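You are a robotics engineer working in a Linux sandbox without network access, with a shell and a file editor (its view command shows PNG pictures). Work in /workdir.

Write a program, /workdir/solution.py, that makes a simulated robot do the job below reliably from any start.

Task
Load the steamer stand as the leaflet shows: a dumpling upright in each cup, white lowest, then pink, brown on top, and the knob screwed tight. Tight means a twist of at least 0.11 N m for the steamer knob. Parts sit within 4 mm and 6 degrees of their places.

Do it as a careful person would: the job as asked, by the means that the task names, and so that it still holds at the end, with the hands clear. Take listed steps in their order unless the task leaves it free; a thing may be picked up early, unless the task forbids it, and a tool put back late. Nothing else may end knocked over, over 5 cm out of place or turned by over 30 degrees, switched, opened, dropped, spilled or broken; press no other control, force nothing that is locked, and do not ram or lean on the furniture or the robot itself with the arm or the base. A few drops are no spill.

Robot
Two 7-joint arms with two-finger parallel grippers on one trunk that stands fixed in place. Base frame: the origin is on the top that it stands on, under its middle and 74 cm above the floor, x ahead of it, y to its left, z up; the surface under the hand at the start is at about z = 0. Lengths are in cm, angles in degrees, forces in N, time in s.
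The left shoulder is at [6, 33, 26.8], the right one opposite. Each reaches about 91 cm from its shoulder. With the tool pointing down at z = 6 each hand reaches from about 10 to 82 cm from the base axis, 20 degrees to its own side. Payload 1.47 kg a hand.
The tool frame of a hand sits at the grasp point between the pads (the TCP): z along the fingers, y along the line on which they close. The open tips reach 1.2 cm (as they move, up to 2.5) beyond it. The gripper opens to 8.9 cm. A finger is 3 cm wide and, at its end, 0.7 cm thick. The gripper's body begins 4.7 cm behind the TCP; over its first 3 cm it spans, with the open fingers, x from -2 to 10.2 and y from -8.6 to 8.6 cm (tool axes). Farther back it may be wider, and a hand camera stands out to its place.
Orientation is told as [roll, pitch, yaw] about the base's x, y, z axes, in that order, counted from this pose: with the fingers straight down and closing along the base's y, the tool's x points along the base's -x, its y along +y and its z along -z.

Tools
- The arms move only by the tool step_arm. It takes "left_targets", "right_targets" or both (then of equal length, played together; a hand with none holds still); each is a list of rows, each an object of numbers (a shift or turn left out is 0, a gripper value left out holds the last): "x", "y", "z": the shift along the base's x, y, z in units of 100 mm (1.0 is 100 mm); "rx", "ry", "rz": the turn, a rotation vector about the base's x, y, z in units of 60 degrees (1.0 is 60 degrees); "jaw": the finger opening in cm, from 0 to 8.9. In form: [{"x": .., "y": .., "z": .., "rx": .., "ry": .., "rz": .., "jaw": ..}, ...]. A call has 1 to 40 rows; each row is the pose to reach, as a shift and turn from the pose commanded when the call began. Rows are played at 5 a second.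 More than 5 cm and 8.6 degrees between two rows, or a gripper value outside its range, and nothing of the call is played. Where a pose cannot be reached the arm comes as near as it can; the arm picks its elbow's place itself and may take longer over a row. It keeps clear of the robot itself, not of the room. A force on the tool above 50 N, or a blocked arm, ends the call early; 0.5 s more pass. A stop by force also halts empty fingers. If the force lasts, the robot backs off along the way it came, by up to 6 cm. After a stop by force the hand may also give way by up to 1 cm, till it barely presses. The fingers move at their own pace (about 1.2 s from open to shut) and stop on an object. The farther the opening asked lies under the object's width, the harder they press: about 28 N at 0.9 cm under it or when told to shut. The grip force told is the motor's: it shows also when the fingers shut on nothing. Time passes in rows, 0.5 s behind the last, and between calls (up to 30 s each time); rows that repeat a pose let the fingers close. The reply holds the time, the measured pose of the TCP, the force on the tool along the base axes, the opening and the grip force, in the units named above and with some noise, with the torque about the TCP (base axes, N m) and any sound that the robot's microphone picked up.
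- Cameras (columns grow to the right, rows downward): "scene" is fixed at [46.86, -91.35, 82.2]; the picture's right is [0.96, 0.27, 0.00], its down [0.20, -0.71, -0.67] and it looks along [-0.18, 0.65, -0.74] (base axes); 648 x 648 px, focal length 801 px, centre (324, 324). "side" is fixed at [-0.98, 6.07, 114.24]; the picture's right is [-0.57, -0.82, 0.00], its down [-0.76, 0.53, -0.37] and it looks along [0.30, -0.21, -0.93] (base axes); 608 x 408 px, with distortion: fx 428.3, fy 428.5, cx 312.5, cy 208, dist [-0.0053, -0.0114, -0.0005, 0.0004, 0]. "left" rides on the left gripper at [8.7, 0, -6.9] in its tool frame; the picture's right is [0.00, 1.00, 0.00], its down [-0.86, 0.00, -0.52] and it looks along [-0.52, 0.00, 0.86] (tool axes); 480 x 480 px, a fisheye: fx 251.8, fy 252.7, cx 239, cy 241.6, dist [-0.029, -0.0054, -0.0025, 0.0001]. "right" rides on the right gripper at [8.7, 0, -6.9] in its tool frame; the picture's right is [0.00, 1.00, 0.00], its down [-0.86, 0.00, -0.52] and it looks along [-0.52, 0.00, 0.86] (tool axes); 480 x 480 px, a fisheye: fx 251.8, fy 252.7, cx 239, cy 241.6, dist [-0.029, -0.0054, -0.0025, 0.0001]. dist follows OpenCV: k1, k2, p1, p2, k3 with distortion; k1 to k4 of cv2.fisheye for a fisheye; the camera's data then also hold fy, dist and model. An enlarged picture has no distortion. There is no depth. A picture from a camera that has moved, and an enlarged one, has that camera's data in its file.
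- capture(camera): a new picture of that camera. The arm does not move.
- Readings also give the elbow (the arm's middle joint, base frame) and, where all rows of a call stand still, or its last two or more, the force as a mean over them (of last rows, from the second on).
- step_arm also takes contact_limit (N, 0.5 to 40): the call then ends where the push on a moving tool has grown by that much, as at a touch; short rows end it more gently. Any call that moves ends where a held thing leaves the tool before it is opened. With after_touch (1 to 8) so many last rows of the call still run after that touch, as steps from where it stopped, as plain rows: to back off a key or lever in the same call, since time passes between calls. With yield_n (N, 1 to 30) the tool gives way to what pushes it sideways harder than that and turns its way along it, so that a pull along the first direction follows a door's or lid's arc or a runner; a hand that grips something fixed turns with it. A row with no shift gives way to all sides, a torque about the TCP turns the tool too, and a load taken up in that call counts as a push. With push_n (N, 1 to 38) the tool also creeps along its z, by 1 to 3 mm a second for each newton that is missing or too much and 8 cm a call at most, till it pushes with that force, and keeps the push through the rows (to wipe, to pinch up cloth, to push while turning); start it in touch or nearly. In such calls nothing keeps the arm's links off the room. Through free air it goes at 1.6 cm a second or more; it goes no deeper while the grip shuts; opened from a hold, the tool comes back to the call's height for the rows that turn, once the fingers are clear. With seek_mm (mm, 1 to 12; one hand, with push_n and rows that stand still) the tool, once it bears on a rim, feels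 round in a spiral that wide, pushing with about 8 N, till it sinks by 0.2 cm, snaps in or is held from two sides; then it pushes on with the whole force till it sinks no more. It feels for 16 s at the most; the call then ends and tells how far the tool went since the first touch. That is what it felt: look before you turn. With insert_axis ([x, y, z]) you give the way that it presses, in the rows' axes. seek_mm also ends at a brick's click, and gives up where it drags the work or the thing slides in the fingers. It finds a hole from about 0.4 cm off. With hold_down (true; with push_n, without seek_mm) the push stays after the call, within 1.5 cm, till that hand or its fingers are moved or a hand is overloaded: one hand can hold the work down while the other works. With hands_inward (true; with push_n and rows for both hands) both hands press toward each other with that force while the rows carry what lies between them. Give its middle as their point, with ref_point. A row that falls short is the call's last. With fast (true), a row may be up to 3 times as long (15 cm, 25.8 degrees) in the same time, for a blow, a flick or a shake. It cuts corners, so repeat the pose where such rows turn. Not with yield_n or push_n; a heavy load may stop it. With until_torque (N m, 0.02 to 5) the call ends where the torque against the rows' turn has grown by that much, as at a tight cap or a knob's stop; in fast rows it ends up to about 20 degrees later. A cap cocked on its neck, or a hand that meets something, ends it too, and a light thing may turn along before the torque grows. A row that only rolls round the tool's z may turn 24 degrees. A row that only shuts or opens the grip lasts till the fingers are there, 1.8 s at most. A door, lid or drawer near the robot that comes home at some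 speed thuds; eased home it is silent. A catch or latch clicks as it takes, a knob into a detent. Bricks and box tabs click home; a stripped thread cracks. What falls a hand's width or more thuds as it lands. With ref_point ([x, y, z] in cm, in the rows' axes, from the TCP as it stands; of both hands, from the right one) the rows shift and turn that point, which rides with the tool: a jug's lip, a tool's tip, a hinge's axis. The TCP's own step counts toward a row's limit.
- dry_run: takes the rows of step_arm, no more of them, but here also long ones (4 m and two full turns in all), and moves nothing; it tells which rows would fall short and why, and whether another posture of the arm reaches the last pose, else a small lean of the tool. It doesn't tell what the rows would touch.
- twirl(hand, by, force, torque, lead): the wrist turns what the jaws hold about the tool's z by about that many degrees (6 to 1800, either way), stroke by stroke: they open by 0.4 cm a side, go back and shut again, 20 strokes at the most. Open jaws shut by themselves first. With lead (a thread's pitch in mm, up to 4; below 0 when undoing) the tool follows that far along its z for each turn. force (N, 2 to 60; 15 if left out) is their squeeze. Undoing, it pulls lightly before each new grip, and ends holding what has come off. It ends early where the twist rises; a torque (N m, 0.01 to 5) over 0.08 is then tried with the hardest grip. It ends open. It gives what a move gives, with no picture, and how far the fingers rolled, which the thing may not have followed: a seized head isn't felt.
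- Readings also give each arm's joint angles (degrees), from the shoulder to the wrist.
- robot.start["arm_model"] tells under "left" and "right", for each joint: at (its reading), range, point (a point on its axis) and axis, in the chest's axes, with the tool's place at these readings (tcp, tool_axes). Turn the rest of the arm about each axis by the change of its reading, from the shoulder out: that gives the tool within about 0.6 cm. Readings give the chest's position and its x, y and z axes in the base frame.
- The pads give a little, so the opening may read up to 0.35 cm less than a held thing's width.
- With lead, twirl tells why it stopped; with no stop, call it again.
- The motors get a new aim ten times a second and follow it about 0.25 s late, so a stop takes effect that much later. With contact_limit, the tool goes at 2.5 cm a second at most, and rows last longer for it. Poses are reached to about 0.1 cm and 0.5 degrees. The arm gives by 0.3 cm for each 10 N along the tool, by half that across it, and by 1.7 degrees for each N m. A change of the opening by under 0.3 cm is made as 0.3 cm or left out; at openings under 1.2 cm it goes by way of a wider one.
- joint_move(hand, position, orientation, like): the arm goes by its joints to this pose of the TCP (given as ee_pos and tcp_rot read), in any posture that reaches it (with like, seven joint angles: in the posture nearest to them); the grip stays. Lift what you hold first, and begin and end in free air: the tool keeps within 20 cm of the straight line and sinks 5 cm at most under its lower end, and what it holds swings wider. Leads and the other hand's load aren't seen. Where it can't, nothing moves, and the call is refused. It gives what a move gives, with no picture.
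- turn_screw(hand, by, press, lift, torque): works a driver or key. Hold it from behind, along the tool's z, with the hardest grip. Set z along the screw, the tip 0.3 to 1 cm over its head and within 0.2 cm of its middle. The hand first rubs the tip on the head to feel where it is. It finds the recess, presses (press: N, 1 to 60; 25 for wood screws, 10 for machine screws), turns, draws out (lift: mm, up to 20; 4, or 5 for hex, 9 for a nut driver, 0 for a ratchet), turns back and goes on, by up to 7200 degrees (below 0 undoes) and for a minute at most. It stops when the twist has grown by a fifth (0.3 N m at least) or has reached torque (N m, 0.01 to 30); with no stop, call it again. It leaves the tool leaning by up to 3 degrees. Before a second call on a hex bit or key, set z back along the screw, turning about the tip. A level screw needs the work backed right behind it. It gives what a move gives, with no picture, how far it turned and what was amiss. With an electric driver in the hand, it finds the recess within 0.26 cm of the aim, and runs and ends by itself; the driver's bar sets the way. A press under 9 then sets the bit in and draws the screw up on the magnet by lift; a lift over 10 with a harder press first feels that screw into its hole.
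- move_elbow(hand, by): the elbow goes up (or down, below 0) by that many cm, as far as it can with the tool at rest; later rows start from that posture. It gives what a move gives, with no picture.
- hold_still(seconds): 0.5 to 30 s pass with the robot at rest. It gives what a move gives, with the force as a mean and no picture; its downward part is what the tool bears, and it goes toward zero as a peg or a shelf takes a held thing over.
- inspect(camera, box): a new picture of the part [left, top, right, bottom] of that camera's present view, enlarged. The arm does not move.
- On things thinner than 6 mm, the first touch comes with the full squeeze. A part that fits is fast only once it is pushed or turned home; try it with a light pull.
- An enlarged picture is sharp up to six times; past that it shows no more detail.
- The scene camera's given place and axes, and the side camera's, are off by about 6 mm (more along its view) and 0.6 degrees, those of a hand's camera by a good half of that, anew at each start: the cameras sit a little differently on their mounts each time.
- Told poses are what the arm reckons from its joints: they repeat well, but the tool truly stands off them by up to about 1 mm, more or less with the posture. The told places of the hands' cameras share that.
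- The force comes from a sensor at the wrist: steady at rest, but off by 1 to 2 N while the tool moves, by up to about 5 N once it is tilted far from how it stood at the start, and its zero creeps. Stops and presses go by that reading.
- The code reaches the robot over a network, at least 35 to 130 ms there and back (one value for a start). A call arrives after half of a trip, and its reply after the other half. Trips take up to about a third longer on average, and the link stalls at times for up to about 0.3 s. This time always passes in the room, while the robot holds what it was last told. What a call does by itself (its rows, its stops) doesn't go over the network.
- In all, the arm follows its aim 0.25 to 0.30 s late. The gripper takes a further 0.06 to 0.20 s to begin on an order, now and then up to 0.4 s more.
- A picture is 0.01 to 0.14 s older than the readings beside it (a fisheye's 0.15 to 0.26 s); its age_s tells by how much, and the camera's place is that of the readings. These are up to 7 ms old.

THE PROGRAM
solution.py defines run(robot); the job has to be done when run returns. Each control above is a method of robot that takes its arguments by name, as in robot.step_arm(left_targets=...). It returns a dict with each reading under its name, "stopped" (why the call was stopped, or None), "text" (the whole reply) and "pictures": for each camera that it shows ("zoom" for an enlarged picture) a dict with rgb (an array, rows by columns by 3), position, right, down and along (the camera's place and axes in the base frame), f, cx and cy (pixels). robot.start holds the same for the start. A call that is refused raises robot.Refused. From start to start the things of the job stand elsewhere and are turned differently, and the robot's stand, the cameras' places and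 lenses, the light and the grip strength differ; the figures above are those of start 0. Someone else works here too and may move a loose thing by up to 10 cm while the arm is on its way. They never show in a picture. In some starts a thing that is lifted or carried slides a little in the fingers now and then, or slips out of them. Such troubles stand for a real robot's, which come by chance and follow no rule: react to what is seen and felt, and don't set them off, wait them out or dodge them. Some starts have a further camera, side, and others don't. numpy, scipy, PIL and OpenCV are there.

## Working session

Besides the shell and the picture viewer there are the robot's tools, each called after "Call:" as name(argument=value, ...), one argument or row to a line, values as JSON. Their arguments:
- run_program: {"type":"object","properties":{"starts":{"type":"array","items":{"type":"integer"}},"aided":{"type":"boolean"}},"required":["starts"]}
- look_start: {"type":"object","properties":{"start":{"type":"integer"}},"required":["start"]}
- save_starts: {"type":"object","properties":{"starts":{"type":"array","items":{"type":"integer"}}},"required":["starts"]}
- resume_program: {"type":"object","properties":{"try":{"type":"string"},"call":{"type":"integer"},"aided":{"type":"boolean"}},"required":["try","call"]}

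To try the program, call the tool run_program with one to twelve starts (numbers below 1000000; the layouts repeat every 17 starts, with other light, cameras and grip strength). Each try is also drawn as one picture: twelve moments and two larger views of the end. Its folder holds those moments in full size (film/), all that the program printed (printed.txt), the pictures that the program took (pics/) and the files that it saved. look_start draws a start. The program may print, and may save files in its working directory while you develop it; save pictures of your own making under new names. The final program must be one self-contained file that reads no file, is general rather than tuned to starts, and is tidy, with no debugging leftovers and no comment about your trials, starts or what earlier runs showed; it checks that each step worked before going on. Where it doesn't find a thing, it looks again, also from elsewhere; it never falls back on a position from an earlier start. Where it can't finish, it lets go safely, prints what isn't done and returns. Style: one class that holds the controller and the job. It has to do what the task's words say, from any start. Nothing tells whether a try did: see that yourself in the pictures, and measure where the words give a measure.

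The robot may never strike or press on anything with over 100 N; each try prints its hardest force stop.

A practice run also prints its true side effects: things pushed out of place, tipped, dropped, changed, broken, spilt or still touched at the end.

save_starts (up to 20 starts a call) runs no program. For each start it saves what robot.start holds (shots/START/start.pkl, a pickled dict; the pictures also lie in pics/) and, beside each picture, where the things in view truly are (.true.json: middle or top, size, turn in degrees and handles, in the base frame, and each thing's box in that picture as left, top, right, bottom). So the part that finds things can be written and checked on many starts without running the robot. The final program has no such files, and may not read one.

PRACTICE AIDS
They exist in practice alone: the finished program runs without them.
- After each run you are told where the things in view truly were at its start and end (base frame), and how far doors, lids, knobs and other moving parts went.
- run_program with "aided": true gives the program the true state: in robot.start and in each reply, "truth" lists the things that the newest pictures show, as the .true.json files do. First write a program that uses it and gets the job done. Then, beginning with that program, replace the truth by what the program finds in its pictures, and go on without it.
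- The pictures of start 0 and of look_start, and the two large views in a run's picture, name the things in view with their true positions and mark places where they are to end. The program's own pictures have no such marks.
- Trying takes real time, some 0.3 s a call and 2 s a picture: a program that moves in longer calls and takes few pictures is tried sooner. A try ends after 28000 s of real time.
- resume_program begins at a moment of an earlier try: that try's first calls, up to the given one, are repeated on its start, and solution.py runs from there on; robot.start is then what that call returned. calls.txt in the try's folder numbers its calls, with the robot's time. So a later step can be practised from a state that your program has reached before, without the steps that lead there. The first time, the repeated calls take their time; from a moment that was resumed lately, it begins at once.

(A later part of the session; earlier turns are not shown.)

```bash
cd /workdir; cat src/80_map.py src/85_hand.py
```

```text
    # ------------------------------------------------------------------ mapping the table

    def survey(self, scatter=0.0):
        """Wide pictures of the whole table from above."""
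        views = []
        for eye in ((20, -5), (42, -5), (36, -33), (38, -56), (18, -60)):
            try:
                self.go_and_look(eye + self.rng.uniform(-scatter, scatter, 2), 46 - scatter, -20,
                                 azimuths=range(-120, -40, 15) if eye[1] < -50 else range(0, 360, 15))
            except Setback:
                continue
            views.append(self.capture())
        if not views:
            raise Setback("the arm cannot get above the table")
        return views

    def map_room(self, views):
        """Find the leaflet and the counter, and with them the wall and the shelf."""
        views = [self.corrected(view, self.mount) for view in views]

        def best(kind, places, yaws):
            places, found = places.reshape(-1, 1, 3), []
            for rot in turn(2, yaws):
                points, tangents = outline(kind, places, rot, None)
                score = sum((agreement(view, points, tangents) * in_picture(view, points)
                             * (project(view, points)[..., 1] < 0.62 * len(view["rgb"]))).mean(1) for view in views)
                found.append((score.max(), places[score.argmax(), 0], rot))
            score, place, rot = max(found, key=lambda row: row[0])
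            self.note("room", kind, score, place)
            if score < 0.6:
                raise Setback("the %s was not found" % kind)
            return place, rot

        x, y, _ = best("leaflet", grid((45, 66), (-75, -20), 0.4), [0])[0]
        leaflet = best("leaflet", grid((x - 2, x + 2), (y - 2, y + 2), 0.2), np.arange(-5, 5.1))
        x, y, _ = best("counter", grid((5, 25), (y - 36, y - 15), 0.3), [0])[0]
        wall = leaflet[0][0] + LEAFLET_RISE[0] + 3.5
        self.leaflet = leaflet
        self.blocks = MAST + [((wall, -300, 0), (200, 300, 200)), ((x - 0.3, -300, 0), (200, y + 0.4, COUNTER_TOP + 0.2)),
                              ((wall - 26, -300, 44), (200, y - 3, 200))]

    def overhead(self, views, z):
        """The views laid over each other on the level z: edge directions, and colours against the table's."""
        field = tone = total = 0
        cells, coarse = MAP + z * UP, MAP[2::5, 2::5] + z * UP
        stack = [thing for thing in self.things if "tier" in thing and thing["place"][2] > z]
        for view in views:
            view = self.corrected(view, self.mount)
            weight = self.unhidden(view, coarse, stack) * np.clip(unit(view["place"] - coarse)[..., 2] - 0.55, 0, 1) ** 2
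            weight = cv2.resize(weight.astype(np.float32), MAP.shape[1::-1])[..., None]
            seen = tones(sample(view["rgb"], project(view, cells)))
            if (weight > 0.02).any():
                field = field + edge_field(seen)["direction"] * weight
                tone = tone + (seen - np.median(seen[weight[..., 0] > 0.02], 0)) * weight
                total = total + weight
        return field / (total + 0.005), tone / (total + 1e-6)

    def map_things(self, views):
        """Find the stand, the tray and everything that is not on the stand yet."""
        def turned(field, cell):
            window = cv2.getRectSubPix(field[..., 0], (91, 91), (float(cell[1]), float(cell[0]))), cv2.getRectSubPix(
                field[..., 1], (91, 91), (float(cell[1]), float(cell[0])))
            rots = turn(2, np.arange(0, 90, 3.0))
            cups = circles(*[(x, y, 0, CUP_RADIUS, 60) for x, y, _ in CUPS])
            return max(rots, key=lambda rot: match(np.dstack(window), cups[0] @ rot.T, cups[1] @ rot.T)[45, 45])

        def discs_in(field, circle):
            bases = [np.zeros(3)] + [arm["points"][0] for arm in self.arm.values()]
            return [cell for cell in peaks(match(field, *circle), 4, 0.48) if min(apart(MAP[cell], base) for base in bases) > 10]

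        rim = circles((0, 0, 0, PLATE_RADIUS - 0.05, 200))
        if self.border is not None and self.filled == len(self.plates) < 3:
            # A plate that left the fingers over the rod has gone down it.
            seat = self.plate_seat(len(self.plates))
            field = self.overhead(views, seat[2] + DECK)[0]
            for cell in [cell for cell in discs_in(field, rim) if apart(MAP[cell], seat) < 1][:1]:
                self.plates.append(dict(kind="plate", place=seat, rot=turned(field, cell), tier=len(self.plates)))
                self.things.append(self.plates[-1])
        top = self.plates[-1] if self.plates else None
        field = self.overhead(views, top["place"][2] + DECK if top else FOOT_TOP)[0]
        cells = discs_in(field, rim if top else circles((0, 0, 0, FOOT_RADIUS, 200)))
        if top:
            cells = sorted((cell for cell in cells if apart(MAP[cell], top["place"]) < 12),
                           key=lambda cell: apart(MAP[cell], top["place"]))
        if not cells:
            raise Setback("the stand was not found")
        if top:
            spin = wrap(heading(turned(field, cells[0])[:, 0]) - heading(top["rot"][:, 0]), 90)
            self.shift_stack(top["place"], MAP[cells[0]], spin if apart(top["place"], MAP[cells[0]]) > 1.5 else 0)
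        else:
            self.stand = dict(upright("stand", MAP[cells[0]]), tier=-1)
            self.things = [self.stand]
        self.things = [thing for thing in self.things if "tier" in thing]

        # A plate that was dropped may lie higher than the table.
        for lift in (0, 0.8, 1.6, 2.4, 3.2):
            field = self.overhead(views, DECK + lift)[0] if self.missing("plate") else 0 * field
            for cell in discs_in(field, rim):
                if self.missing("plate") and all(apart(MAP[cell], thing["place"]) > (8 if "tier" in thing else 4) for thing in self.things):
                    self.things.append(dict(kind="plate", place=MAP[cell] + lift * UP, rot=turned(field, cell)))
        field, tone = self.overhead(views, DECK)
        discs = [(thing["place"], PLATE_RADIUS if thing["kind"] == "plate" else FOOT_RADIUS)
                 for thing in self.things if thing["kind"] in EDGES]
        border = max(place[1] + radius for place, radius in discs) if self.border is None else self.border

        self.tray = None
        leaf = cv2.morphologyEx((tone[..., 1] < -0.3).astype(np.uint8), cv2.MORPH_OPEN, np.ones((5, 5)))
        count, labels, stats, _ = cv2.connectedComponentsWithStats(leaf)
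        if count > 1 and stats[1:, 4].max() * MAP_PITCH ** 2 > 200:
            centre, size, yaw = cv2.minAreaRect(MAP[labels == 1 + stats[1:, 4].argmax()][:, :2].astype(np.float32))
            self.tray = np.r_[centre, 0], turn(2, yaw + 90 * (size[1] > size[0]))

        score = np.maximum(*[match(field, *circles((0, 0, 0, radius, 48))) for radius in (1.5, 1.72)])
        tone = cv2.GaussianBlur(tone, (0, 0), 0.55 / MAP_PITCH)
        for cell in peaks(score, 2, 0.4):
            kind, off = likeness(tone[cell], TONES)
            if (off < 2.2 - 0.9 * (score[cell] < 0.55) and MAP[cell][1] < border
                    and all(apart(MAP[cell], place) > radius + 0.3 for place, radius in discs) and self.missing(kind)):
                self.things.append(upright(kind, self.on_ground(MAP[cell])))
        self.note("map", views)

    def fence_off(self):
        """Whatever stands to the left of the steamer's parts belongs to someone else: keep off it."""
        if len(self.loose("plate")) < 3:
            raise Setback("not all plates are in sight")
        self.border = max(plate["place"][1] for plate in self.loose("plate")) + PLATE_RADIUS + 0.5
        self.blocks = self.blocks + [((8, self.border, 0), (80, 200, 9)), ((self.leaflet[0][0], self.border + 3, 0), (80, 200, 27))]
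        self.clutter = HUB_TOP

    def on_ground(self, place):
        """The place at the height of what lies under it."""
        return np.r_[place[:2], TRAY_FLOOR if self.tray and self.outside_tray(place) < -1 else 0]

    def loose(self, kind):
        return [thing for thing in self.things if thing["kind"] == kind and "tier" not in thing]

    def missing(self, kind):
        return sum(thing["kind"] == kind for thing in self.things) < COUNTS.get(kind, 0)

    def shift_stack(self, was, now, spin, but=None):
        """Move the stand and its load as its axis went from was to now and it turned by spin."""
        for thing in self.things:
            if "tier" in thing and thing is not but:
                thing["place"] = np.r_[now[:2], was[2]] + turn(2, spin) @ (thing["place"] - was)
                thing["rot"] = turn(2, spin) @ thing["rot"]


    # ------------------------------------------------------------------ handling

    @staticmethod
    def grips(kind):
        """For each grip on an upright thing: the tool's axes at all azimuths, its foot in the tool frame, a cost."""
        azimuths = HUB_AZIMUTHS if kind == "plate" else AZIMUTHS
        return [(leaning(azimuths, tilt), np.array([x, 0, z]) - leaning(0, tilt).T @ UP * height, cost)
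                for tilt, height, x, z, cost in GRIPS[kind]]

    def rise_at(self, thing):
        """The way up from a thing to where the arm may swing: clear of the stack, and of the arm's own base."""
        place = thing["place"]
        if apart(place, self.stand["place"]) < PLATE_RADIUS:
            return max(ROD_TOP + 0.5 - place[2], 7) * UP
        if thing["kind"] == "plate" and apart(place, self.stand["place"]) < 2 * PLATE_RADIUS:
            return 7 * UP + 4.5 * unit((place - self.stand["place"]) * [1, 1, 0])
        if thing["kind"] in PROFILES and self.gap_to_pedestal(place + 5 * UP) < 3.2:
            return 7 * UP + 4.5 * unit((place - self.arm[self.hand]["points"][0]) * [1, 1, 0])
        return 7 * UP

    def approaches(self, thing, slack=0.15, onward=lambda rots, offset: 0):
        """Ways to come at a standing thing; onward tells what a grip costs where the thing is to go."""
        kind, ways = thing["kind"], []
        for rots, offset, cost in self.grips(kind):
            offset = offset - rots[0].T @ UP * DROPS[0] * self.in_cup(thing)
            there = self.stations(thing["place"], offset, thing["rot"] @ rots, self.rise_at(thing), JAWS[kind][0], kind, [thing], slack)
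            cost += onward(rots, offset) if there else 0
            ways += [dict(way, cost=way["cost"] + cost) for way in there if cost < 99]
            if any(way["cost"] < 6 for way in ways):
                break
        return ways

    def rescues(self, thing, slack=0.15):
        """Ways to come at a toppled thing, across its axis; best are those from which the hand can stand it up."""
        kind, axis, ways = thing["kind"], thing["rot"][:, 2], []
        for lean in LEANS:
            rots = leaning(heading(axis) + AZIMUTHS, lean)
            skew = abs(rots[:, :, 1] @ axis)
            pinch = PINCH - rots[0].T @ UP * 0.35 * abs(np.sin(np.radians(lean)))
            for way in self.stations(middle(thing), pinch, rots[skew < (0.2 if slack > 0 else 2)], self.rise_at(thing),
                                     JAWS[kind][0], kind, [thing], slack):
                held = way["rot"].T @ thing["rot"]
                left = tilt_of(leaning(0, np.arange(LEANS[0], LEANS[-1] + 1)) @ held).min()
                cost = way["cost"] + 10 * abs(held[1, 2]) + left / 12 + 8 * (left > RIGHTING[kind]) + abs(lean) / 60
                ways.append(dict(way, cost=cost, offset=pinch - MIDDLE * held[:, 2]))
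        return ways

    def hover(self, ways):
        """Go to the top of the best of these ways that the arm can get to."""
        for way in sorted(ways, key=lambda way: way["cost"] + np.linalg.norm(way["q"] - self.joints(self.hand)) / 400)[:4]:
            if self.travel(self.hand, way["q"]):
                self.settle()
                return way
        raise Setback("the arm finds no way there")

    def gripping(self, kind):
        """Whether the fingers feel as they do on this kind of thing."""
        least, most = JAWS[kind][3]
        return least < self.opening(self.hand) < most and self.state[self.hand + "_grasp_force"] > 1.0

    def close_on(self, thing, way):
        """Bring the fingers down round a thing and close them."""
        goal = thing["place"] - way["rot"] @ way["offset"]
        if self.glide(goal, way["rot"], pace=0.5, rest=1, contact_limit=4):
            raise Setback("the fingers met something on their way to the %s" % named(thing))
        self.set_jaw(JAWS[thing["kind"]][1])
        self.note("gripped", thing)
        if not self.gripping(thing["kind"]):
            raise Setback("the fingers did not get hold of the %s" % named(thing))

    def fetch(self, things, plan):
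        """Take one of these things along a way that plan(thing, slack) offers; a toppled one is stood up first."""
        if not things:
            raise Setback("the next part is not in sight")
        for slack in (0.15, -0.35):
            for thing in sorted(things, key=lambda thing: (toppled(thing), apart(thing["place"], self.stand["place"]))):
                for _ in range(8):
                    was = dict(thing)
                    ways = (self.rescues if toppled(was) else plan)(thing, slack)
                    if not ways:
                        break
                    self.set_jaw(JAWS[thing["kind"]][0])
                    way = self.hover(ways)
                    self.locate(thing, reach=1.2)
                    if apart(was["place"], thing["place"]) < 0.8 and tilt_of(was["rot"].T @ thing["rot"]) < (15 if toppled(was) else 4):
                        self.pick(thing, way)
                        if not toppled(was):
                            return thing
                        self.put_down()
        raise Setback("the hand has no way to the %s" % named(things[0]))

    def pick(self, thing, way):
        """Take a thing from the top of a way to it."""
        self.glide(thing["place"] - way["rot"] @ way["offset"] + way["rise"] / 2, way["rot"], rest=3)
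        self.locate(thing, reach=0.4)
        self.close_on(thing, way)
        self.take_hold(thing)
        self.shift(way["rise"] / 10, pace=0.2)
        self.shift(way["rise"] * 0.9, pace=1.2, rest=2)
        self.check_held()

    def take_hold(self, thing):
        tool, axes = self.pose(self.hand)
        thing["in_hand"] = (thing["place"] - tool) @ axes, axes.T @ thing["rot"]
        self.held = thing

    def locate(self, thing, view=None, reach=1.0):
        if not self.measure(thing, view, reach, (-3, 0, 3) if thing["kind"] == "plate" else (0,)):
            raise Setback("the %s is not where it was" % named(thing))

    def check_held(self, view=None):
        if not (self.gripping(self.held["kind"]) and self.measure_held(view)):
            raise Setback("the %s has slipped in the fingers" % named(self.held))

    def carrying(self, foot, rise, yaws=AZIMUTHS, slack=0.15):
        """Ways to set the held thing down upright at foot, turned to one of the yaws."""
        (offset, rot), kind = self.held["in_hand"], self.held["kind"]
        return self.stations(foot, offset, turn(2, yaws) @ rot.T, rise * UP, JAWS[kind][2], kind, slack=slack)

    def hold_at(self, foot, yaw=None, **options):
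        """Bring the held thing's foot to a place, upright, and turned to yaw if one is given."""
        offset, rot = self.held["in_hand"]
        now = self.pose(self.hand)[1] @ rot
        righted = Rotation.align_vectors(UP, now[:, 2])[0].as_matrix() @ now
        if yaw is not None:
            righted = turn(2, wrap(yaw - heading(righted[:, 0]), 90)) @ righted
        return self.glide(foot - righted @ rot.T @ offset, righted @ rot.T, **options)

    def held_pose(self):
        (tool, axes), (offset, rot) = self.pose(self.hand), self.held["in_hand"]
        return tool + axes @ offset, axes @ rot

    def let_go(self, foot):
        """Open the fingers; the thing is then taken to stand at foot."""
        thing = self.held
        thing.update(place=foot, rot=turn(2, heading(self.held_pose()[1][:, 0])))
        self.held = None
        self.set_jaw(JAWS[thing["kind"]][2])

    def free_spots(self, radius):
        """Some spots of the bare table with room for a thing, the best first."""
        spots = grid((24, 52), (-76, self.border), 1.5).reshape(-1, 3)
        cost = (crowding(self.elbow_room(spots) - radius - 0.5, 6) + np.linalg.norm(spots - self.pose(self.hand)[0], axis=1) / 40
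                + 3 * (np.linalg.norm(spots - self.stand["place"], axis=1) < 20))
        if self.tray:
            cost += 99 * (self.outside_tray(spots) < 0)
        return [spots[k] for k in np.argsort(cost)[:60:10] if cost[k] < 99]

    def landings(self):
        """Ways to set the held thing on the table: upright, or so that it stands up, or else lying handier than it did."""
        kind, (offset, rot) = self.held["kind"], self.held["in_hand"]
        spots = self.free_spots(PLATE_RADIUS if kind == "plate" else 3.0)
        turns = [turn(2, AZIMUTHS) @ rot.T] + [leaning(AZIMUTHS, lean) for lean in np.linspace(LEANS[0], LEANS[-1], 16)]
        for rots in sorted(turns, key=lambda rots: tilt_of(rots[0] @ rot)):
            tilt = tilt_of(rots[0] @ rot)
            if tilt > RIGHTING[kind] and all(abs(tilt - lying) > 8 for lying in TOPPLED.get(kind, ())):
                continue
            height = MIDDLE * (rots[0] @ rot)[2, 2] - underside(kind, rots[0] @ rot)
            for spot in spots:
                ways = self.stations(spot + (height + 0.15) * UP, offset + MIDDLE * rot[:, 2], rots, 7 * UP, JAWS[kind][0], kind)
                if tilt > RIGHTING[kind]:
                    ways = list({round(heading(way["rot"][:, 1]) / 40): way for way in ways[::-1]}.values())
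                    for way in ways:
                        lying = dict(kind=kind, place=resting(kind, spot, way["rot"] @ rot), rot=way["rot"] @ rot)
                        way["cost"] += min([later["cost"] for later in self.rescues(lying)], default=50)
                if ways:
                    return spot, ways
        raise Setback("no free spot was found for the %s" % named(self.held))

    def put_down(self):
        """Set the held thing on a free spot of the table, and see how it comes to rest."""
        thing, (spot, ways) = self.held, self.landings()
        self.hover(ways)
        if not self.gripping(thing["kind"]):
            raise Setback("the %s has slipped out of the fingers" % named(thing))
        self.measure_held()
        self.shift((1.5 - spot_under(thing)[2]) * UP, pace=0.5, contact_limit=3)
        if not self.state["stopped"]:
            self.shift(-1.35 * UP, pace=0.12, rest=1, contact_limit=2)
        thing["place"], thing["rot"] = self.held_pose()
        rot = thing["rot"] if tilt_of(thing["rot"]) > RIGHTING[thing["kind"]] + 5 else turn(2, heading(thing["rot"][:, 0]))
        thing.update(place=resting(thing["kind"], spot_under(thing) * [1, 1, 0], rot), rot=rot)
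        self.held = None
        self.set_jaw(JAWS[thing["kind"]][0])
        self.shift(7 * UP, pace=1.0, rest=2)
        self.locate(thing, reach=1.8)
```

```bash
cd /workdir; cat src/20_vision.py src/60_move.py; cat dev/dbg.py dev/e8.py
```

```text
def grid(xs, ys, pitch, z=0.0):
    x, y = np.meshgrid(np.arange(*xs, pitch), np.arange(*ys, pitch), indexing="ij")
    return np.dstack([x, y, z + 0 * x])


def circles(*rows):
    """Points and tangents of level circles (x, y, z, radius, count)."""
    points = [ring(r, np.arange(n) * 360 / n, z) + [x, y, 0] for x, y, z, r, n in rows]
    return np.vstack(points), np.vstack([ring(1, np.arange(n) * 360 / n + 90) for *_, n in rows])


def lines(*rows):
    """Points and tangents of straight lines (start, run, count)."""
    points = [np.linspace(start, np.add(start, run), n) for start, run, n in rows]
    return np.vstack(points), np.vstack([np.tile(unit(run), (n, 1)) for _, run, n in rows])


MAP = grid((-6, 74), (-90, 42), MAP_PITCH)
CUPS = ring(CUP_CIRCLE, [0, 90, 180, 270], CUP_FLOOR)
HOLES = np.vstack([ring(r, np.arange(4) * 90 + a, DECK) for r, a in ((5.0, 45), (6.4, 37.5), (6.4, 52.5))])
BRIDGES = np.vstack([ring(r, np.add.outer([45, 135, 225, 315], np.arange(-8, 9, 2)).ravel(), DECK) for r in (4, 5.7, 7.2)])
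PATCH = np.vstack([ring(r, np.arange(0, 360, 20), MIDDLE) for r in (0.4, 0.8, 1.2)])
EDGES = {
    "plate": circles((0, 0, DECK, PLATE_RADIUS - 0.07, 72), *[(x, y, DECK, CUP_RADIUS, 24) for x, y, _ in CUPS],
                     *[(*hole, 0.19, 6) for hole in HOLES], (0, 0, HUB_TOP, 0.87, 12), (0, 0, HUB_TOP, 0.34, 8)),
    "rim": circles((0, 0, DECK, PLATE_RADIUS - 0.07, 72)),
    "stand": circles((0, 0, FOOT_TOP, FOOT_RADIUS, 90)),
    "leaflet": lines(((0, 0, 0), (0, LEAFLET_WIDTH, 0), 24), ((0, 0, 0), LEAFLET_RISE, 16),
                     ((0, LEAFLET_WIDTH, 0), LEAFLET_RISE, 16)),
    "counter": lines(((0, 0, COUNTER_TOP), (50, 0, 0), 20), ((0, 0, COUNTER_TOP - COUNTER_SLAB), (50, 0, 0), 10),
                     ((0, COUNTER_GAP, 0), (50, 0, 0), 10), ((0, 0, COUNTER_TOP), (0, -25, 0), 16)),
}
# Lines on a small thing that tell which way up it is, as points, tangents and the normals of their surface.
PLEATS = [np.vstack([ring(r, np.arange(0, 360, 15), z) for r, z in rows]) for rows in (
    [(np.interp(h, *DUMPLING.T), h) for h in (2.3, 2.55, 2.8, 3.05, 3.3)], [(-0.74, 0.67)] * 5, [(0.67, 0.74)] * 5)]
MARKS = {"knob": (*circles((0, 0, 2.6, 1.2, 40), (0, 0, 0, 0.9, 24), (0, 0, 0, 0.33, 16)), np.repeat([UP, -UP], 40, 0)),
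         **{colour: PLEATS for colour in COLOURS}}


def outline(kind, foot, rot, eye, count=48):
    """Points and tangents of the edges that a thing shows to an eye."""
    if kind in EDGES:
        points, tangents = EDGES[kind]
        return foot + points @ rot.T, tangents @ rot.T
    # A round thing is as wide, on each side, as its widest ring; this is worked out in its own axes.
    heights, radii = PROFILES[kind].T
    eye = np.linalg.solve(rot, eye - foot)
    sight = unit(heights.mean() * UP - eye)
    sideways = unit(np.cross(sight, [0.6, 0.8, 0.03]))
    tangents = ring(1, np.linspace(0, 360, 73))[:, :2] @ [sideways, np.cross(sight, sideways)]
    for _ in range(2):
        normals = unit(np.cross(tangents, sight))
        k = (np.outer(normals[:, 2], heights) + np.outer(np.hypot(*normals[:, :2].T), radii)).argmax(1)
        points = heights[k, None] * UP + radii[k, None] * unit(normals * [1, 1, 0])
        sight = points - eye
    length = np.r_[0, np.cumsum(np.linalg.norm(np.cross(np.diff(points, axis=0), unit(sight[1:])), axis=1))]
    points = np.stack([np.interp(np.linspace(0, length[-1], count + 1), length, column) for column in points.T], 1) @ rot.T
    return foot + (points[1:] + points[:-1]) / 2, unit(np.diff(points, axis=0))


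def body_balls(kind, foot, rot):
    """Balls (x, y, z, radius) that roughly fill a thing."""
    if kind == "plate":
        local = np.vstack([np.c_[ring(r, np.arange(n) * 360 / n, 0.8), np.full(n, 0.95)]
                           for r, n in ((6.9, 26), (5.2, 20), (3.5, 13), (1.8, 7))] + [balls((0, 0, 2.3), (0, 0, 3.9), 0.95, 0.95, 3)])
    elif kind == "stand":
        local = balls((0, 0, 2), (0, 0, ROD_TOP), 0.4, 0.4, 20)
    else:
        local = np.array([[0, 0, MIDDLE, 1.9]])
    return np.c_[local[:, :3] @ rot.T + foot, local[:, 3]]


def project(view, points):
    """Pixels of base-frame points in a view."""
    x, y, z = np.moveaxis((points - view["place"]) @ view["axes"].T, -1, 0)
    if view["fisheye"] is None:
        scale = 1 / np.maximum(z, 1e-3)
    else:
        off = np.hypot(x, y) + 1e-9
        angle = np.arctan2(off, z)
        scale = angle * np.polyval([*view["fisheye"][::-1], 1], np.minimum(angle, 1.4) ** 2) / off
    return np.stack([x * scale, y * scale], -1) * view["focal"] + view["centre"]


def in_picture(view, points):
    pixels, size = project(view, points), np.array(view["rgb"].shape[1::-1])
    inside = ((pixels > 3) & (pixels < size - 4)).all(-1) & ((points - view["place"]) @ view["axes"][2] > 1)
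    if view["fisheye"] is None:
        return inside
    return inside & (np.linalg.norm(pixels - size / 2, axis=-1) < 0.53 * size[0])


def sample(image, pixels):
    """Image values at an array of pixels."""
    flat = pixels.reshape(-1, pixels.shape[-2], 2).astype(np.float32)
    values = cv2.remap(image, flat, None, cv2.INTER_LINEAR, borderMode=cv2.BORDER_REPLICATE)
    return values.reshape(pixels.shape[:-1] + image.shape[2:])


def tones(rgb):
    return np.log(rgb.astype(np.float32) + 15) @ OPPONENT


def edge_field(tone):
    """Colour gradients as doubled-angle vectors: their energy, and their direction freed of contrast."""
    tone = cv2.GaussianBlur(tone, (0, 0), 1.0)
    gx, gy = cv2.Sobel(tone, -1, 1, 0, scale=0.125), cv2.Sobel(tone, -1, 0, 1, scale=0.125)
    energy = (gx ** 2 + gy ** 2).sum(2)
    field = np.dstack([(gx ** 2 - gy ** 2).sum(2), 2 * (gx * gy).sum(2)])
    grain = max(6 * float(np.quantile(energy, 0.3)), 2e-5)
    return dict(energy=field / grain, direction=field / (energy + grain)[..., None])


def edge_normals(view, points, tangents):
    pixels = project(view, points)
    along = unit(project(view, points + 0.02 * tangents) - pixels)
    return pixels, along[..., ::-1] * [1, -1]


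def across(field, pixels, normals):
    """How much of a doubled-angle field, at pixels, lies along the normals."""
    values = sample(field, pixels)
    return values[..., 0] * (normals[..., 0] ** 2 - normals[..., 1] ** 2) + values[..., 1] * 2 * normals.prod(-1)


def agreement(view, points, tangents):
    """From -1 to 1: whether the picture has an edge along each tangent."""
    return across(view["direction"], *edge_normals(view, points, tangents))


def near_agreement(view, points, tangents):
    """The same, where an edge may lie a little to one side."""
    aside = 0.06 * unit(np.cross(tangents, points - view["place"]))
    return agreement(view, points + np.array([-aside, 0 * aside, aside]), tangents).max(0)


def marked(view, kind, foot, rot):
    """How well a view shows the marks, faint as they are, that a small thing has in this pose."""
    points, tangents, normals = (rows @ rot.T for rows in MARKS[kind])
    facing = (normals * unit(view["place"] - foot - points)).sum(1) > 0.25
    scale = np.linalg.norm(np.diff(project(view, foot + MIDDLE * rot[:, 2] + np.outer([0, 1], view["axes"][0])), axis=0))
    light = cv2.GaussianBlur(tones(view["rgb"])[..., 0], (0, 0), 0.03 * scale)
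    gx, gy = cv2.Sobel(light, -1, 1, 0), cv2.Sobel(light, -1, 0, 1)
    field = cv2.GaussianBlur(np.dstack([gx * gx - gy * gy, 2 * gx * gy, gx * gx + gy * gy]), (0, 0), 0.06 * scale)
    found = across(field[..., :2] / (field[..., 2:] + 1e-12), *edge_normals(view, foot + points, tangents))
    return (found * facing).sum() / max(facing.sum(), 0.35 * len(facing))


def nearest_edges(view, points, tangents, reach):
    """For each point, the picture's likeliest edge within reach: its pixel, normal per cm and weight."""
    pixels, normals = edge_normals(view, points, tangents)
    scale = np.linalg.norm(project(view, points + 0.02 * view["axes"][0]) - pixels, axis=1) / 0.02
    span = np.clip(reach * np.median(scale), 2.5, 40)
    steps = np.arange(-np.ceil(span * 2), np.ceil(span * 2) + 1) / 2
    probes = pixels[:, None] + steps[:, None] * normals[:, None]
    strength = np.sqrt(np.maximum(across(view["energy"], probes, normals[:, None]), 0))
    before, peak, after = strength[:, :-2], strength[:, 1:-1], strength[:, 2:]
    clean = np.maximum(across(view["direction"], probes, normals[:, None]), 0)[:, 1:-1]
    merit = (peak > before) * (peak >= after) * clean * peak / (peak + 4) * np.exp(-(steps[1:-1] / span) ** 2)
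    best = np.arange(len(points)), merit.argmax(1)
    bend = np.maximum(2 * peak[best] - before[best] - after[best], 1e-6)
    offset = steps[1:-1][best[1]] + np.clip((after[best] - before[best]) / bend, -1, 1) / 4
    return pixels + offset[:, None] * normals, normals / scale[:, None], np.sqrt(merit[best])


def match(field, points, tangents):
    """For each cell of a map's direction field, the mean agreement with a level outline centred there."""
    half = int(abs(points[:, :2]).max() / MAP_PITCH) + 2
    kernel = np.zeros((2 * half + 1, 2 * half + 1, 2), np.float32)
    cells = np.rint(points[:, :2] / MAP_PITCH).astype(int) + half
    x, y = tangents[:, :2].T
    np.add.at(kernel, tuple(cells.T), np.c_[x * x - y * y, -2 * x * y] / len(points))
    return sum(cv2.filter2D(field[..., k], -1, kernel[..., k], borderType=cv2.BORDER_CONSTANT) for k in (0, 1))


def peaks(score, apart, least):
    """Cells of a map that score highest within apart cm, best first."""
    size = 2 * int(apart / MAP_PITCH) + 1
    cells = np.argwhere((cv2.dilate(score, np.ones((size, size))) == score) & (score > least))
    return sorted(map(tuple, cells), key=lambda cell: -score[cell])


def tone_at(view, points):
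    """The usual colour at some points, glare left out."""
    rgb = sample(view["rgb"], project(view, points))
    return np.median(tones(rgb[rgb.max(1) <= max(244, rgb.max(1).min())]), 0)


def likeness(tone, palette):
    """The kind that a colour is nearest to, and how far off it is."""
    off = {kind: np.linalg.norm((tone - usual) / TONE_SPREAD) for kind, usual in palette.items()}
    return min(off, key=off.get), min(off.values())


    # ------------------------------------------------------------------ moving

    def call(self, name, **arguments):
        reply = getattr(self.robot, name)(**arguments)
        self.state.update(reply)
        return reply

    def joints(self, hand):
        return np.array(self.state[hand + "_joint angles"])

    def opening(self, hand):
        return self.state[hand + "_opening"]

    def force(self):
        return np.array(self.state[self.hand + "_contact_force"])

    def pose(self, hand):
        rot = Rotation.from_euler("xyz", self.state[hand + "_tcp_rot"], degrees=True).as_matrix()
        return np.array(self.state[hand + "_ee_pos"]), rot @ TOOL_DOWN

    def travel(self, hand, goal):
        """Go to a posture by the joints, round whatever is in the way; False if there is no way."""
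        barred = []
        while len(barred) < 4:
            chain = self.route(hand, self.joints(hand), goal, barred, 50)
            if chain is None and self.held is not None:
                chain = self.route(hand, self.joints(hand), goal, barred, 180)
            if chain is None:
                break
            try:
                for leg in zip(chain, chain[1:]):
                    self.swing(hand, *leg)
                return True
            except self.robot.Refused:
                barred.append(np.array(leg))
        return False

    def travel_to_any(self, hand, q):
        """Go to the easiest of several postures."""
        if len(q):
            cost = (self.awkwardness(hand, q) + crowding(self.travel_gap(hand, q), 2.0)
                    + np.linalg.norm(q - self.joints(hand), axis=1) / 250)
            for k in np.argsort(cost)[:12:4]:
                if cost[k] < 6 and self.travel(hand, q[k]):
                    return
        raise Setback("the %s arm cannot get there" % hand)

    def swing(self, hand, start, goal):
        """One joint-wise leg, halved until the tool keeps near the straight line."""
        if abs(goal - start).max() < 0.5:
            return
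        places, rots = self.tool_at(hand, np.linspace(start, goal, 13))
        if (np.linalg.norm(places - np.linspace(places[0], places[-1], 13), axis=1).max() > 14
                or places[:, 2].min() < places[[0, -1], 2].min() - 3):
            self.swing(hand, start, (start + goal) / 2)
            self.swing(hand, (start + goal) / 2, goal)
            return
        angles = Rotation.from_matrix(rots[-1] @ TOOL_DOWN).as_euler("xyz", degrees=True)
        reply = self.call("joint_move", hand=hand, position=places[-1].tolist(), orientation=angles.tolist(),
                          like=goal.tolist())
        if reply["stopped"]:
            raise Setback("the %s arm was stopped: %s" % (hand, reply["stopped"]))

    def rows(self, shift, spin=(0, 0, 0), pace=2.0, twist=5.0, rest=0):
        """Rows along a straight line, pace cm and twist degrees apart; spin is a rotation vector."""
        count = int(max(1, np.ceil(np.linalg.norm(shift) / pace), np.ceil(np.linalg.norm(spin) / twist)))
        count = min(count, 40 - rest)
        whole = np.r_[np.asarray(shift) / 10, np.asarray(spin) / 60]
        return [dict(zip(("x", "y", "z", "rx", "ry", "rz"), (whole * min(k / count, 1)).tolist()))
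                for k in range(1, count + rest + 1)]

    def step(self, rows, **options):
        """Play rows with the working hand; True if the call ended early."""
        return bool(self.call("step_arm", **{self.hand + "_targets": rows}, **options)["stopped"])

    def glide(self, place, rot=None, pace=2.0, twist=5.0, rest=0, **options):
        """Move the working hand along a straight line to a pose; True if a touch that was asked for ended it."""
        here, facing = self.pose(self.hand)
        spin = np.zeros(3) if rot is None else Rotation.from_matrix(rot @ facing.T).as_rotvec(degrees=True)
        stopped = self.step(self.rows(place - here, spin, pace, twist, rest), **options)
        if stopped and not options:
            raise Setback("the hand was stopped: " + self.state["stopped"])
        if not stopped and np.linalg.norm(self.pose(self.hand)[0] - place) > 0.6:
            raise Setback("the hand fell short of its aim")
        return stopped

    def shift(self, by, **options):
        return self.glide(self.pose(self.hand)[0] + by, **options)

    def set_jaw(self, opening):
        """Drive the fingers to an opening and wait until they are at rest."""
        for _ in range(8):
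            before = self.opening(self.hand)
            if not self.step([{"jaw": float(opening)}]) and abs(self.opening(self.hand) - before) < 0.07:
                break

    def settle(self):
        self.call("hold_still", seconds=0.5)



import pickle, time
np.set_printoptions(precision=2, suppress=True, linewidth=190)
_out = open('log.txt', 'w'); _print = print
def print(*a, **k):
    _print(*a, file=_out, flush=True)
    if str(a[0]).startswith(('Setback', 'Not', 'The')): _print(str(a[0])[:110])


class Dev(Steamer):
    log = []; calls = 0

    def true_of(s, thing):
        name = {'plate': 'steamer plate', 'stand': 'steamer stand'}.get(thing['kind'], thing['kind'])
        L = [t for t in s.state.get('truth') or [] if name in t['name']]
        c = thing['place'] + thing['rot'][:, 2] * {'plate': 2.3, 'stand': 8.1, 'knob': 1.3}.get(thing['kind'], 1.6)
        return c, min(L, key=lambda t: np.linalg.norm(t['centre'] - c), default=None)

    def truth(s, thing):
        c, t = s.true_of(thing)
        if not t: return 'tilt %.0f' % tilt_of(thing['rot'])
        y = ' dyaw %.0f' % wrap(heading(thing['rot'][:, 0]) - t['yaw'], 90) if thing['kind'] == 'plate' else ''
        return 'est-true %s tilt %.0f/%s%s' % (c - t['centre'], tilt_of(thing['rot']), t['tilt'], y)

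    def slim(s, v):
        return {k: cv2.imencode('.jpg', x, [1, 96, cv2.IMWRITE_JPEG_SAMPLING_FACTOR, cv2.IMWRITE_JPEG_SAMPLING_FACTOR_444])[1] if k == 'rgb' else x for k, x in v.items() if k not in ('energy', 'direction')}

    def keep(s, what, thing, views, **k):
        s.log.append(dict(what=what, thing=thing and dict(thing), views=[s.slim(v) for v in views], things=[dict(t) for t in s.things if t is not thing and t is not s.held], truth=s.state.get('truth'), mount=s.mount, blocks=s.blocks, leaflet=s.leaflet, tray=s.tray, border=s.border, t=s.state['t'], **k))

    def note(s, what, *a):
        d = s.state; head = '%6.1f c%d %-8s' % (d['t'], s.calls, what)
        if what in ('measure', 'held'):
            print(head, '#%d' % len(s.log), a[0]['kind'], a[0]['place'], 'sup %.2f' % a[2], s.truth(a[0])); s.keep(what, a[0], [a[1]], support=a[2])
        elif what == 'calibrate': print(head, s.mount, len(a[1]), 'sup %.2f' % a[2], s.truth(a[0]))
        elif what == 'map':
            print(head, '#%d' % len(s.log), len(s.things), 'counter', np.array(s.blocks[3][1][1]), 'leaflet', s.leaflet[0][:2], ' '.join('%s(%.0f,%.0f)' % (t['kind'][:2], *t['place'][:2]) for t in s.things if 'tier' not in t or t is s.stand))
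            s.keep(what, None, a[0])
        elif what == 'lying':
            s.log[-1].setdefault('lying', []).append((dict(a[0]), a[1]))
            print(head, 'LYING' if a[3] > s.log[-1]['support'] + a[2] else 'no', 'tilt %.0f head %.0f sup %.2f upmarks %.2f merit %.2f' % (tilt_of(a[0]['rot']), heading(a[0]['rot'][:, 2]), *a[1:]), s.truth(a[0]))
        elif what == 'askew': print(head, a[0]['place'], 'sup %.2f' % a[1], s.truth(a[0]))
        elif what == 'tint':
            if a[0] not in ('steel',) + COLOURS or a[0] == 'white' and a[1][2] < 0.045 or a[0] == 'steel' and a[1][2] > 0.018: print(head, *a)
        elif what == 'rod':
            print(head, '#%d' % len(s.log), a[0]['place'], 'vs stand', a[0]['place'][:2] - s.stand['place'][:2], 'sup %.2f' % a[2]); s.keep(what, a[0], [a[1]], support=a[2])
        elif what in ('placed', 'reviewed'):
            c, t = s.true_of(a[0]); P = s.true_of(s.top())[1]
            if t and P:
                cups = np.array(P['centre']) + CUPS @ turn(2, P['yaw']).T; off = min((t['centre'] - cups)[:, :2], key=np.linalg.norm); R = s.pose('right')[1]
                print(head, 'seen %.2f' % apart(a[0]['place'], a[1]), 'off %.2f' % np.linalg.norm(off), 'out %.2f side %.2f' % (off @ np.cross(R[:, 1], UP)[:2], off @ R[:2, 1]), 'tilt', t['tilt'], 'z', t['centre'][2])
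            else: print(head, 'seen %.2f' % apart(a[0]['place'], a[1]), 'tilt %.0f' % tilt_of(a[0]['rot']))
        elif what == 'filled':
            try:
                s.go_and_look(s.stand['place'], s.top()['place'][2] + 27, -20, -3); s.settle()
                print(head, '#%d' % len(s.log)); s.keep(what, s.top(), [s.enlarge(s.top()['place'] + 2 * UP, 9)])
            except Setback: print(head, 'no view')
        else:
            print(head, a[0]['kind'] if a and isinstance(a[0], dict) else '', *[x for x in a if not isinstance(x, dict)], 'w', d['right_opening'], 'g', d['right_grasp_force'], 'F', d['right_contact_force'], 'T', d['right_ft_torque'])

    def save(s, name='state.pkl'):
        pickle.dump({k: v for k, v in s.__dict__.items() if k not in ('robot', 'state')} | dict(st={k: v for k, v in s.state.items() if k != 'pictures'}), open(name, 'wb'))
        print('SAVED', name, 't', s.state['t'], 'call', s.calls)

    @classmethod
    def restore(c, robot, path):
        s = c.__new__(c); d = pickle.load(open(path, 'rb')); s.__dict__.update(d); s.robot = robot; s.state = dict(d['st']); s.state.update(robot.start); return s

    def dump(s):
        pickle.dump(s.log, open('log.pkl', 'wb')); print('cpu', time.process_time())

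    def call(s, name, **a):
        try: r = Steamer.call(s, name, **a)
        except s.robot.Refused as e:
            print('       REFUSED', name, str(e)[:200], s.joints('right'), np.array(a.get('like', []))); raise
        s.calls += 1
        if name == 'joint_move' and abs(s.joints(a['hand']) - a['like']).max() > 12: print('       POSTURE', s.joints(a['hand']), np.array(a['like']))
        if r.get('stopped'): print('%6.1f c%d   STOP' % (r['t'], s.calls), name, r['stopped'][:95], r['right_ee_pos'], 'w', r['right_opening'], 'g', r['right_grasp_force'])
        for l in r.get('text', '').split('\n'):
            if 'sound' in l.lower() or 'heard' in l.lower(): print('       SOUND', l[:150])
        return r

    def route(s, hand, a, b, barred, lean):
        t = time.process_time(); c = Steamer.route(s, hand, a, b, barred, lean)
        if c is None or len(c) > 5 or time.process_time() - t > 3: print('       ROUTE', c and len(c), a, b, s.travel_gap(hand, np.array([a, b])), '%.1fs' % (time.process_time() - t))
        return c


class Job(Dev):
    def fill(s, colour):
        if not s.stacked(colour) and EMPTY:
            things = s.things; print('EMPTY review'); s.things = [t for t in things if t['kind'] != colour]; n = len(s.things); s.review(s.top()); print('EMPTY found', len(s.things) - n); s.things = things
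        Dev.fill(s, colour)
    def get_bearings(s, scatter):
        Dev.get_bearings(s, scatter); s.save('state%d.pkl' % s.calls)
EMPTY = True
def run(robot):
    s = Job(robot)
    try: s.work()
    finally: s.dump()
```

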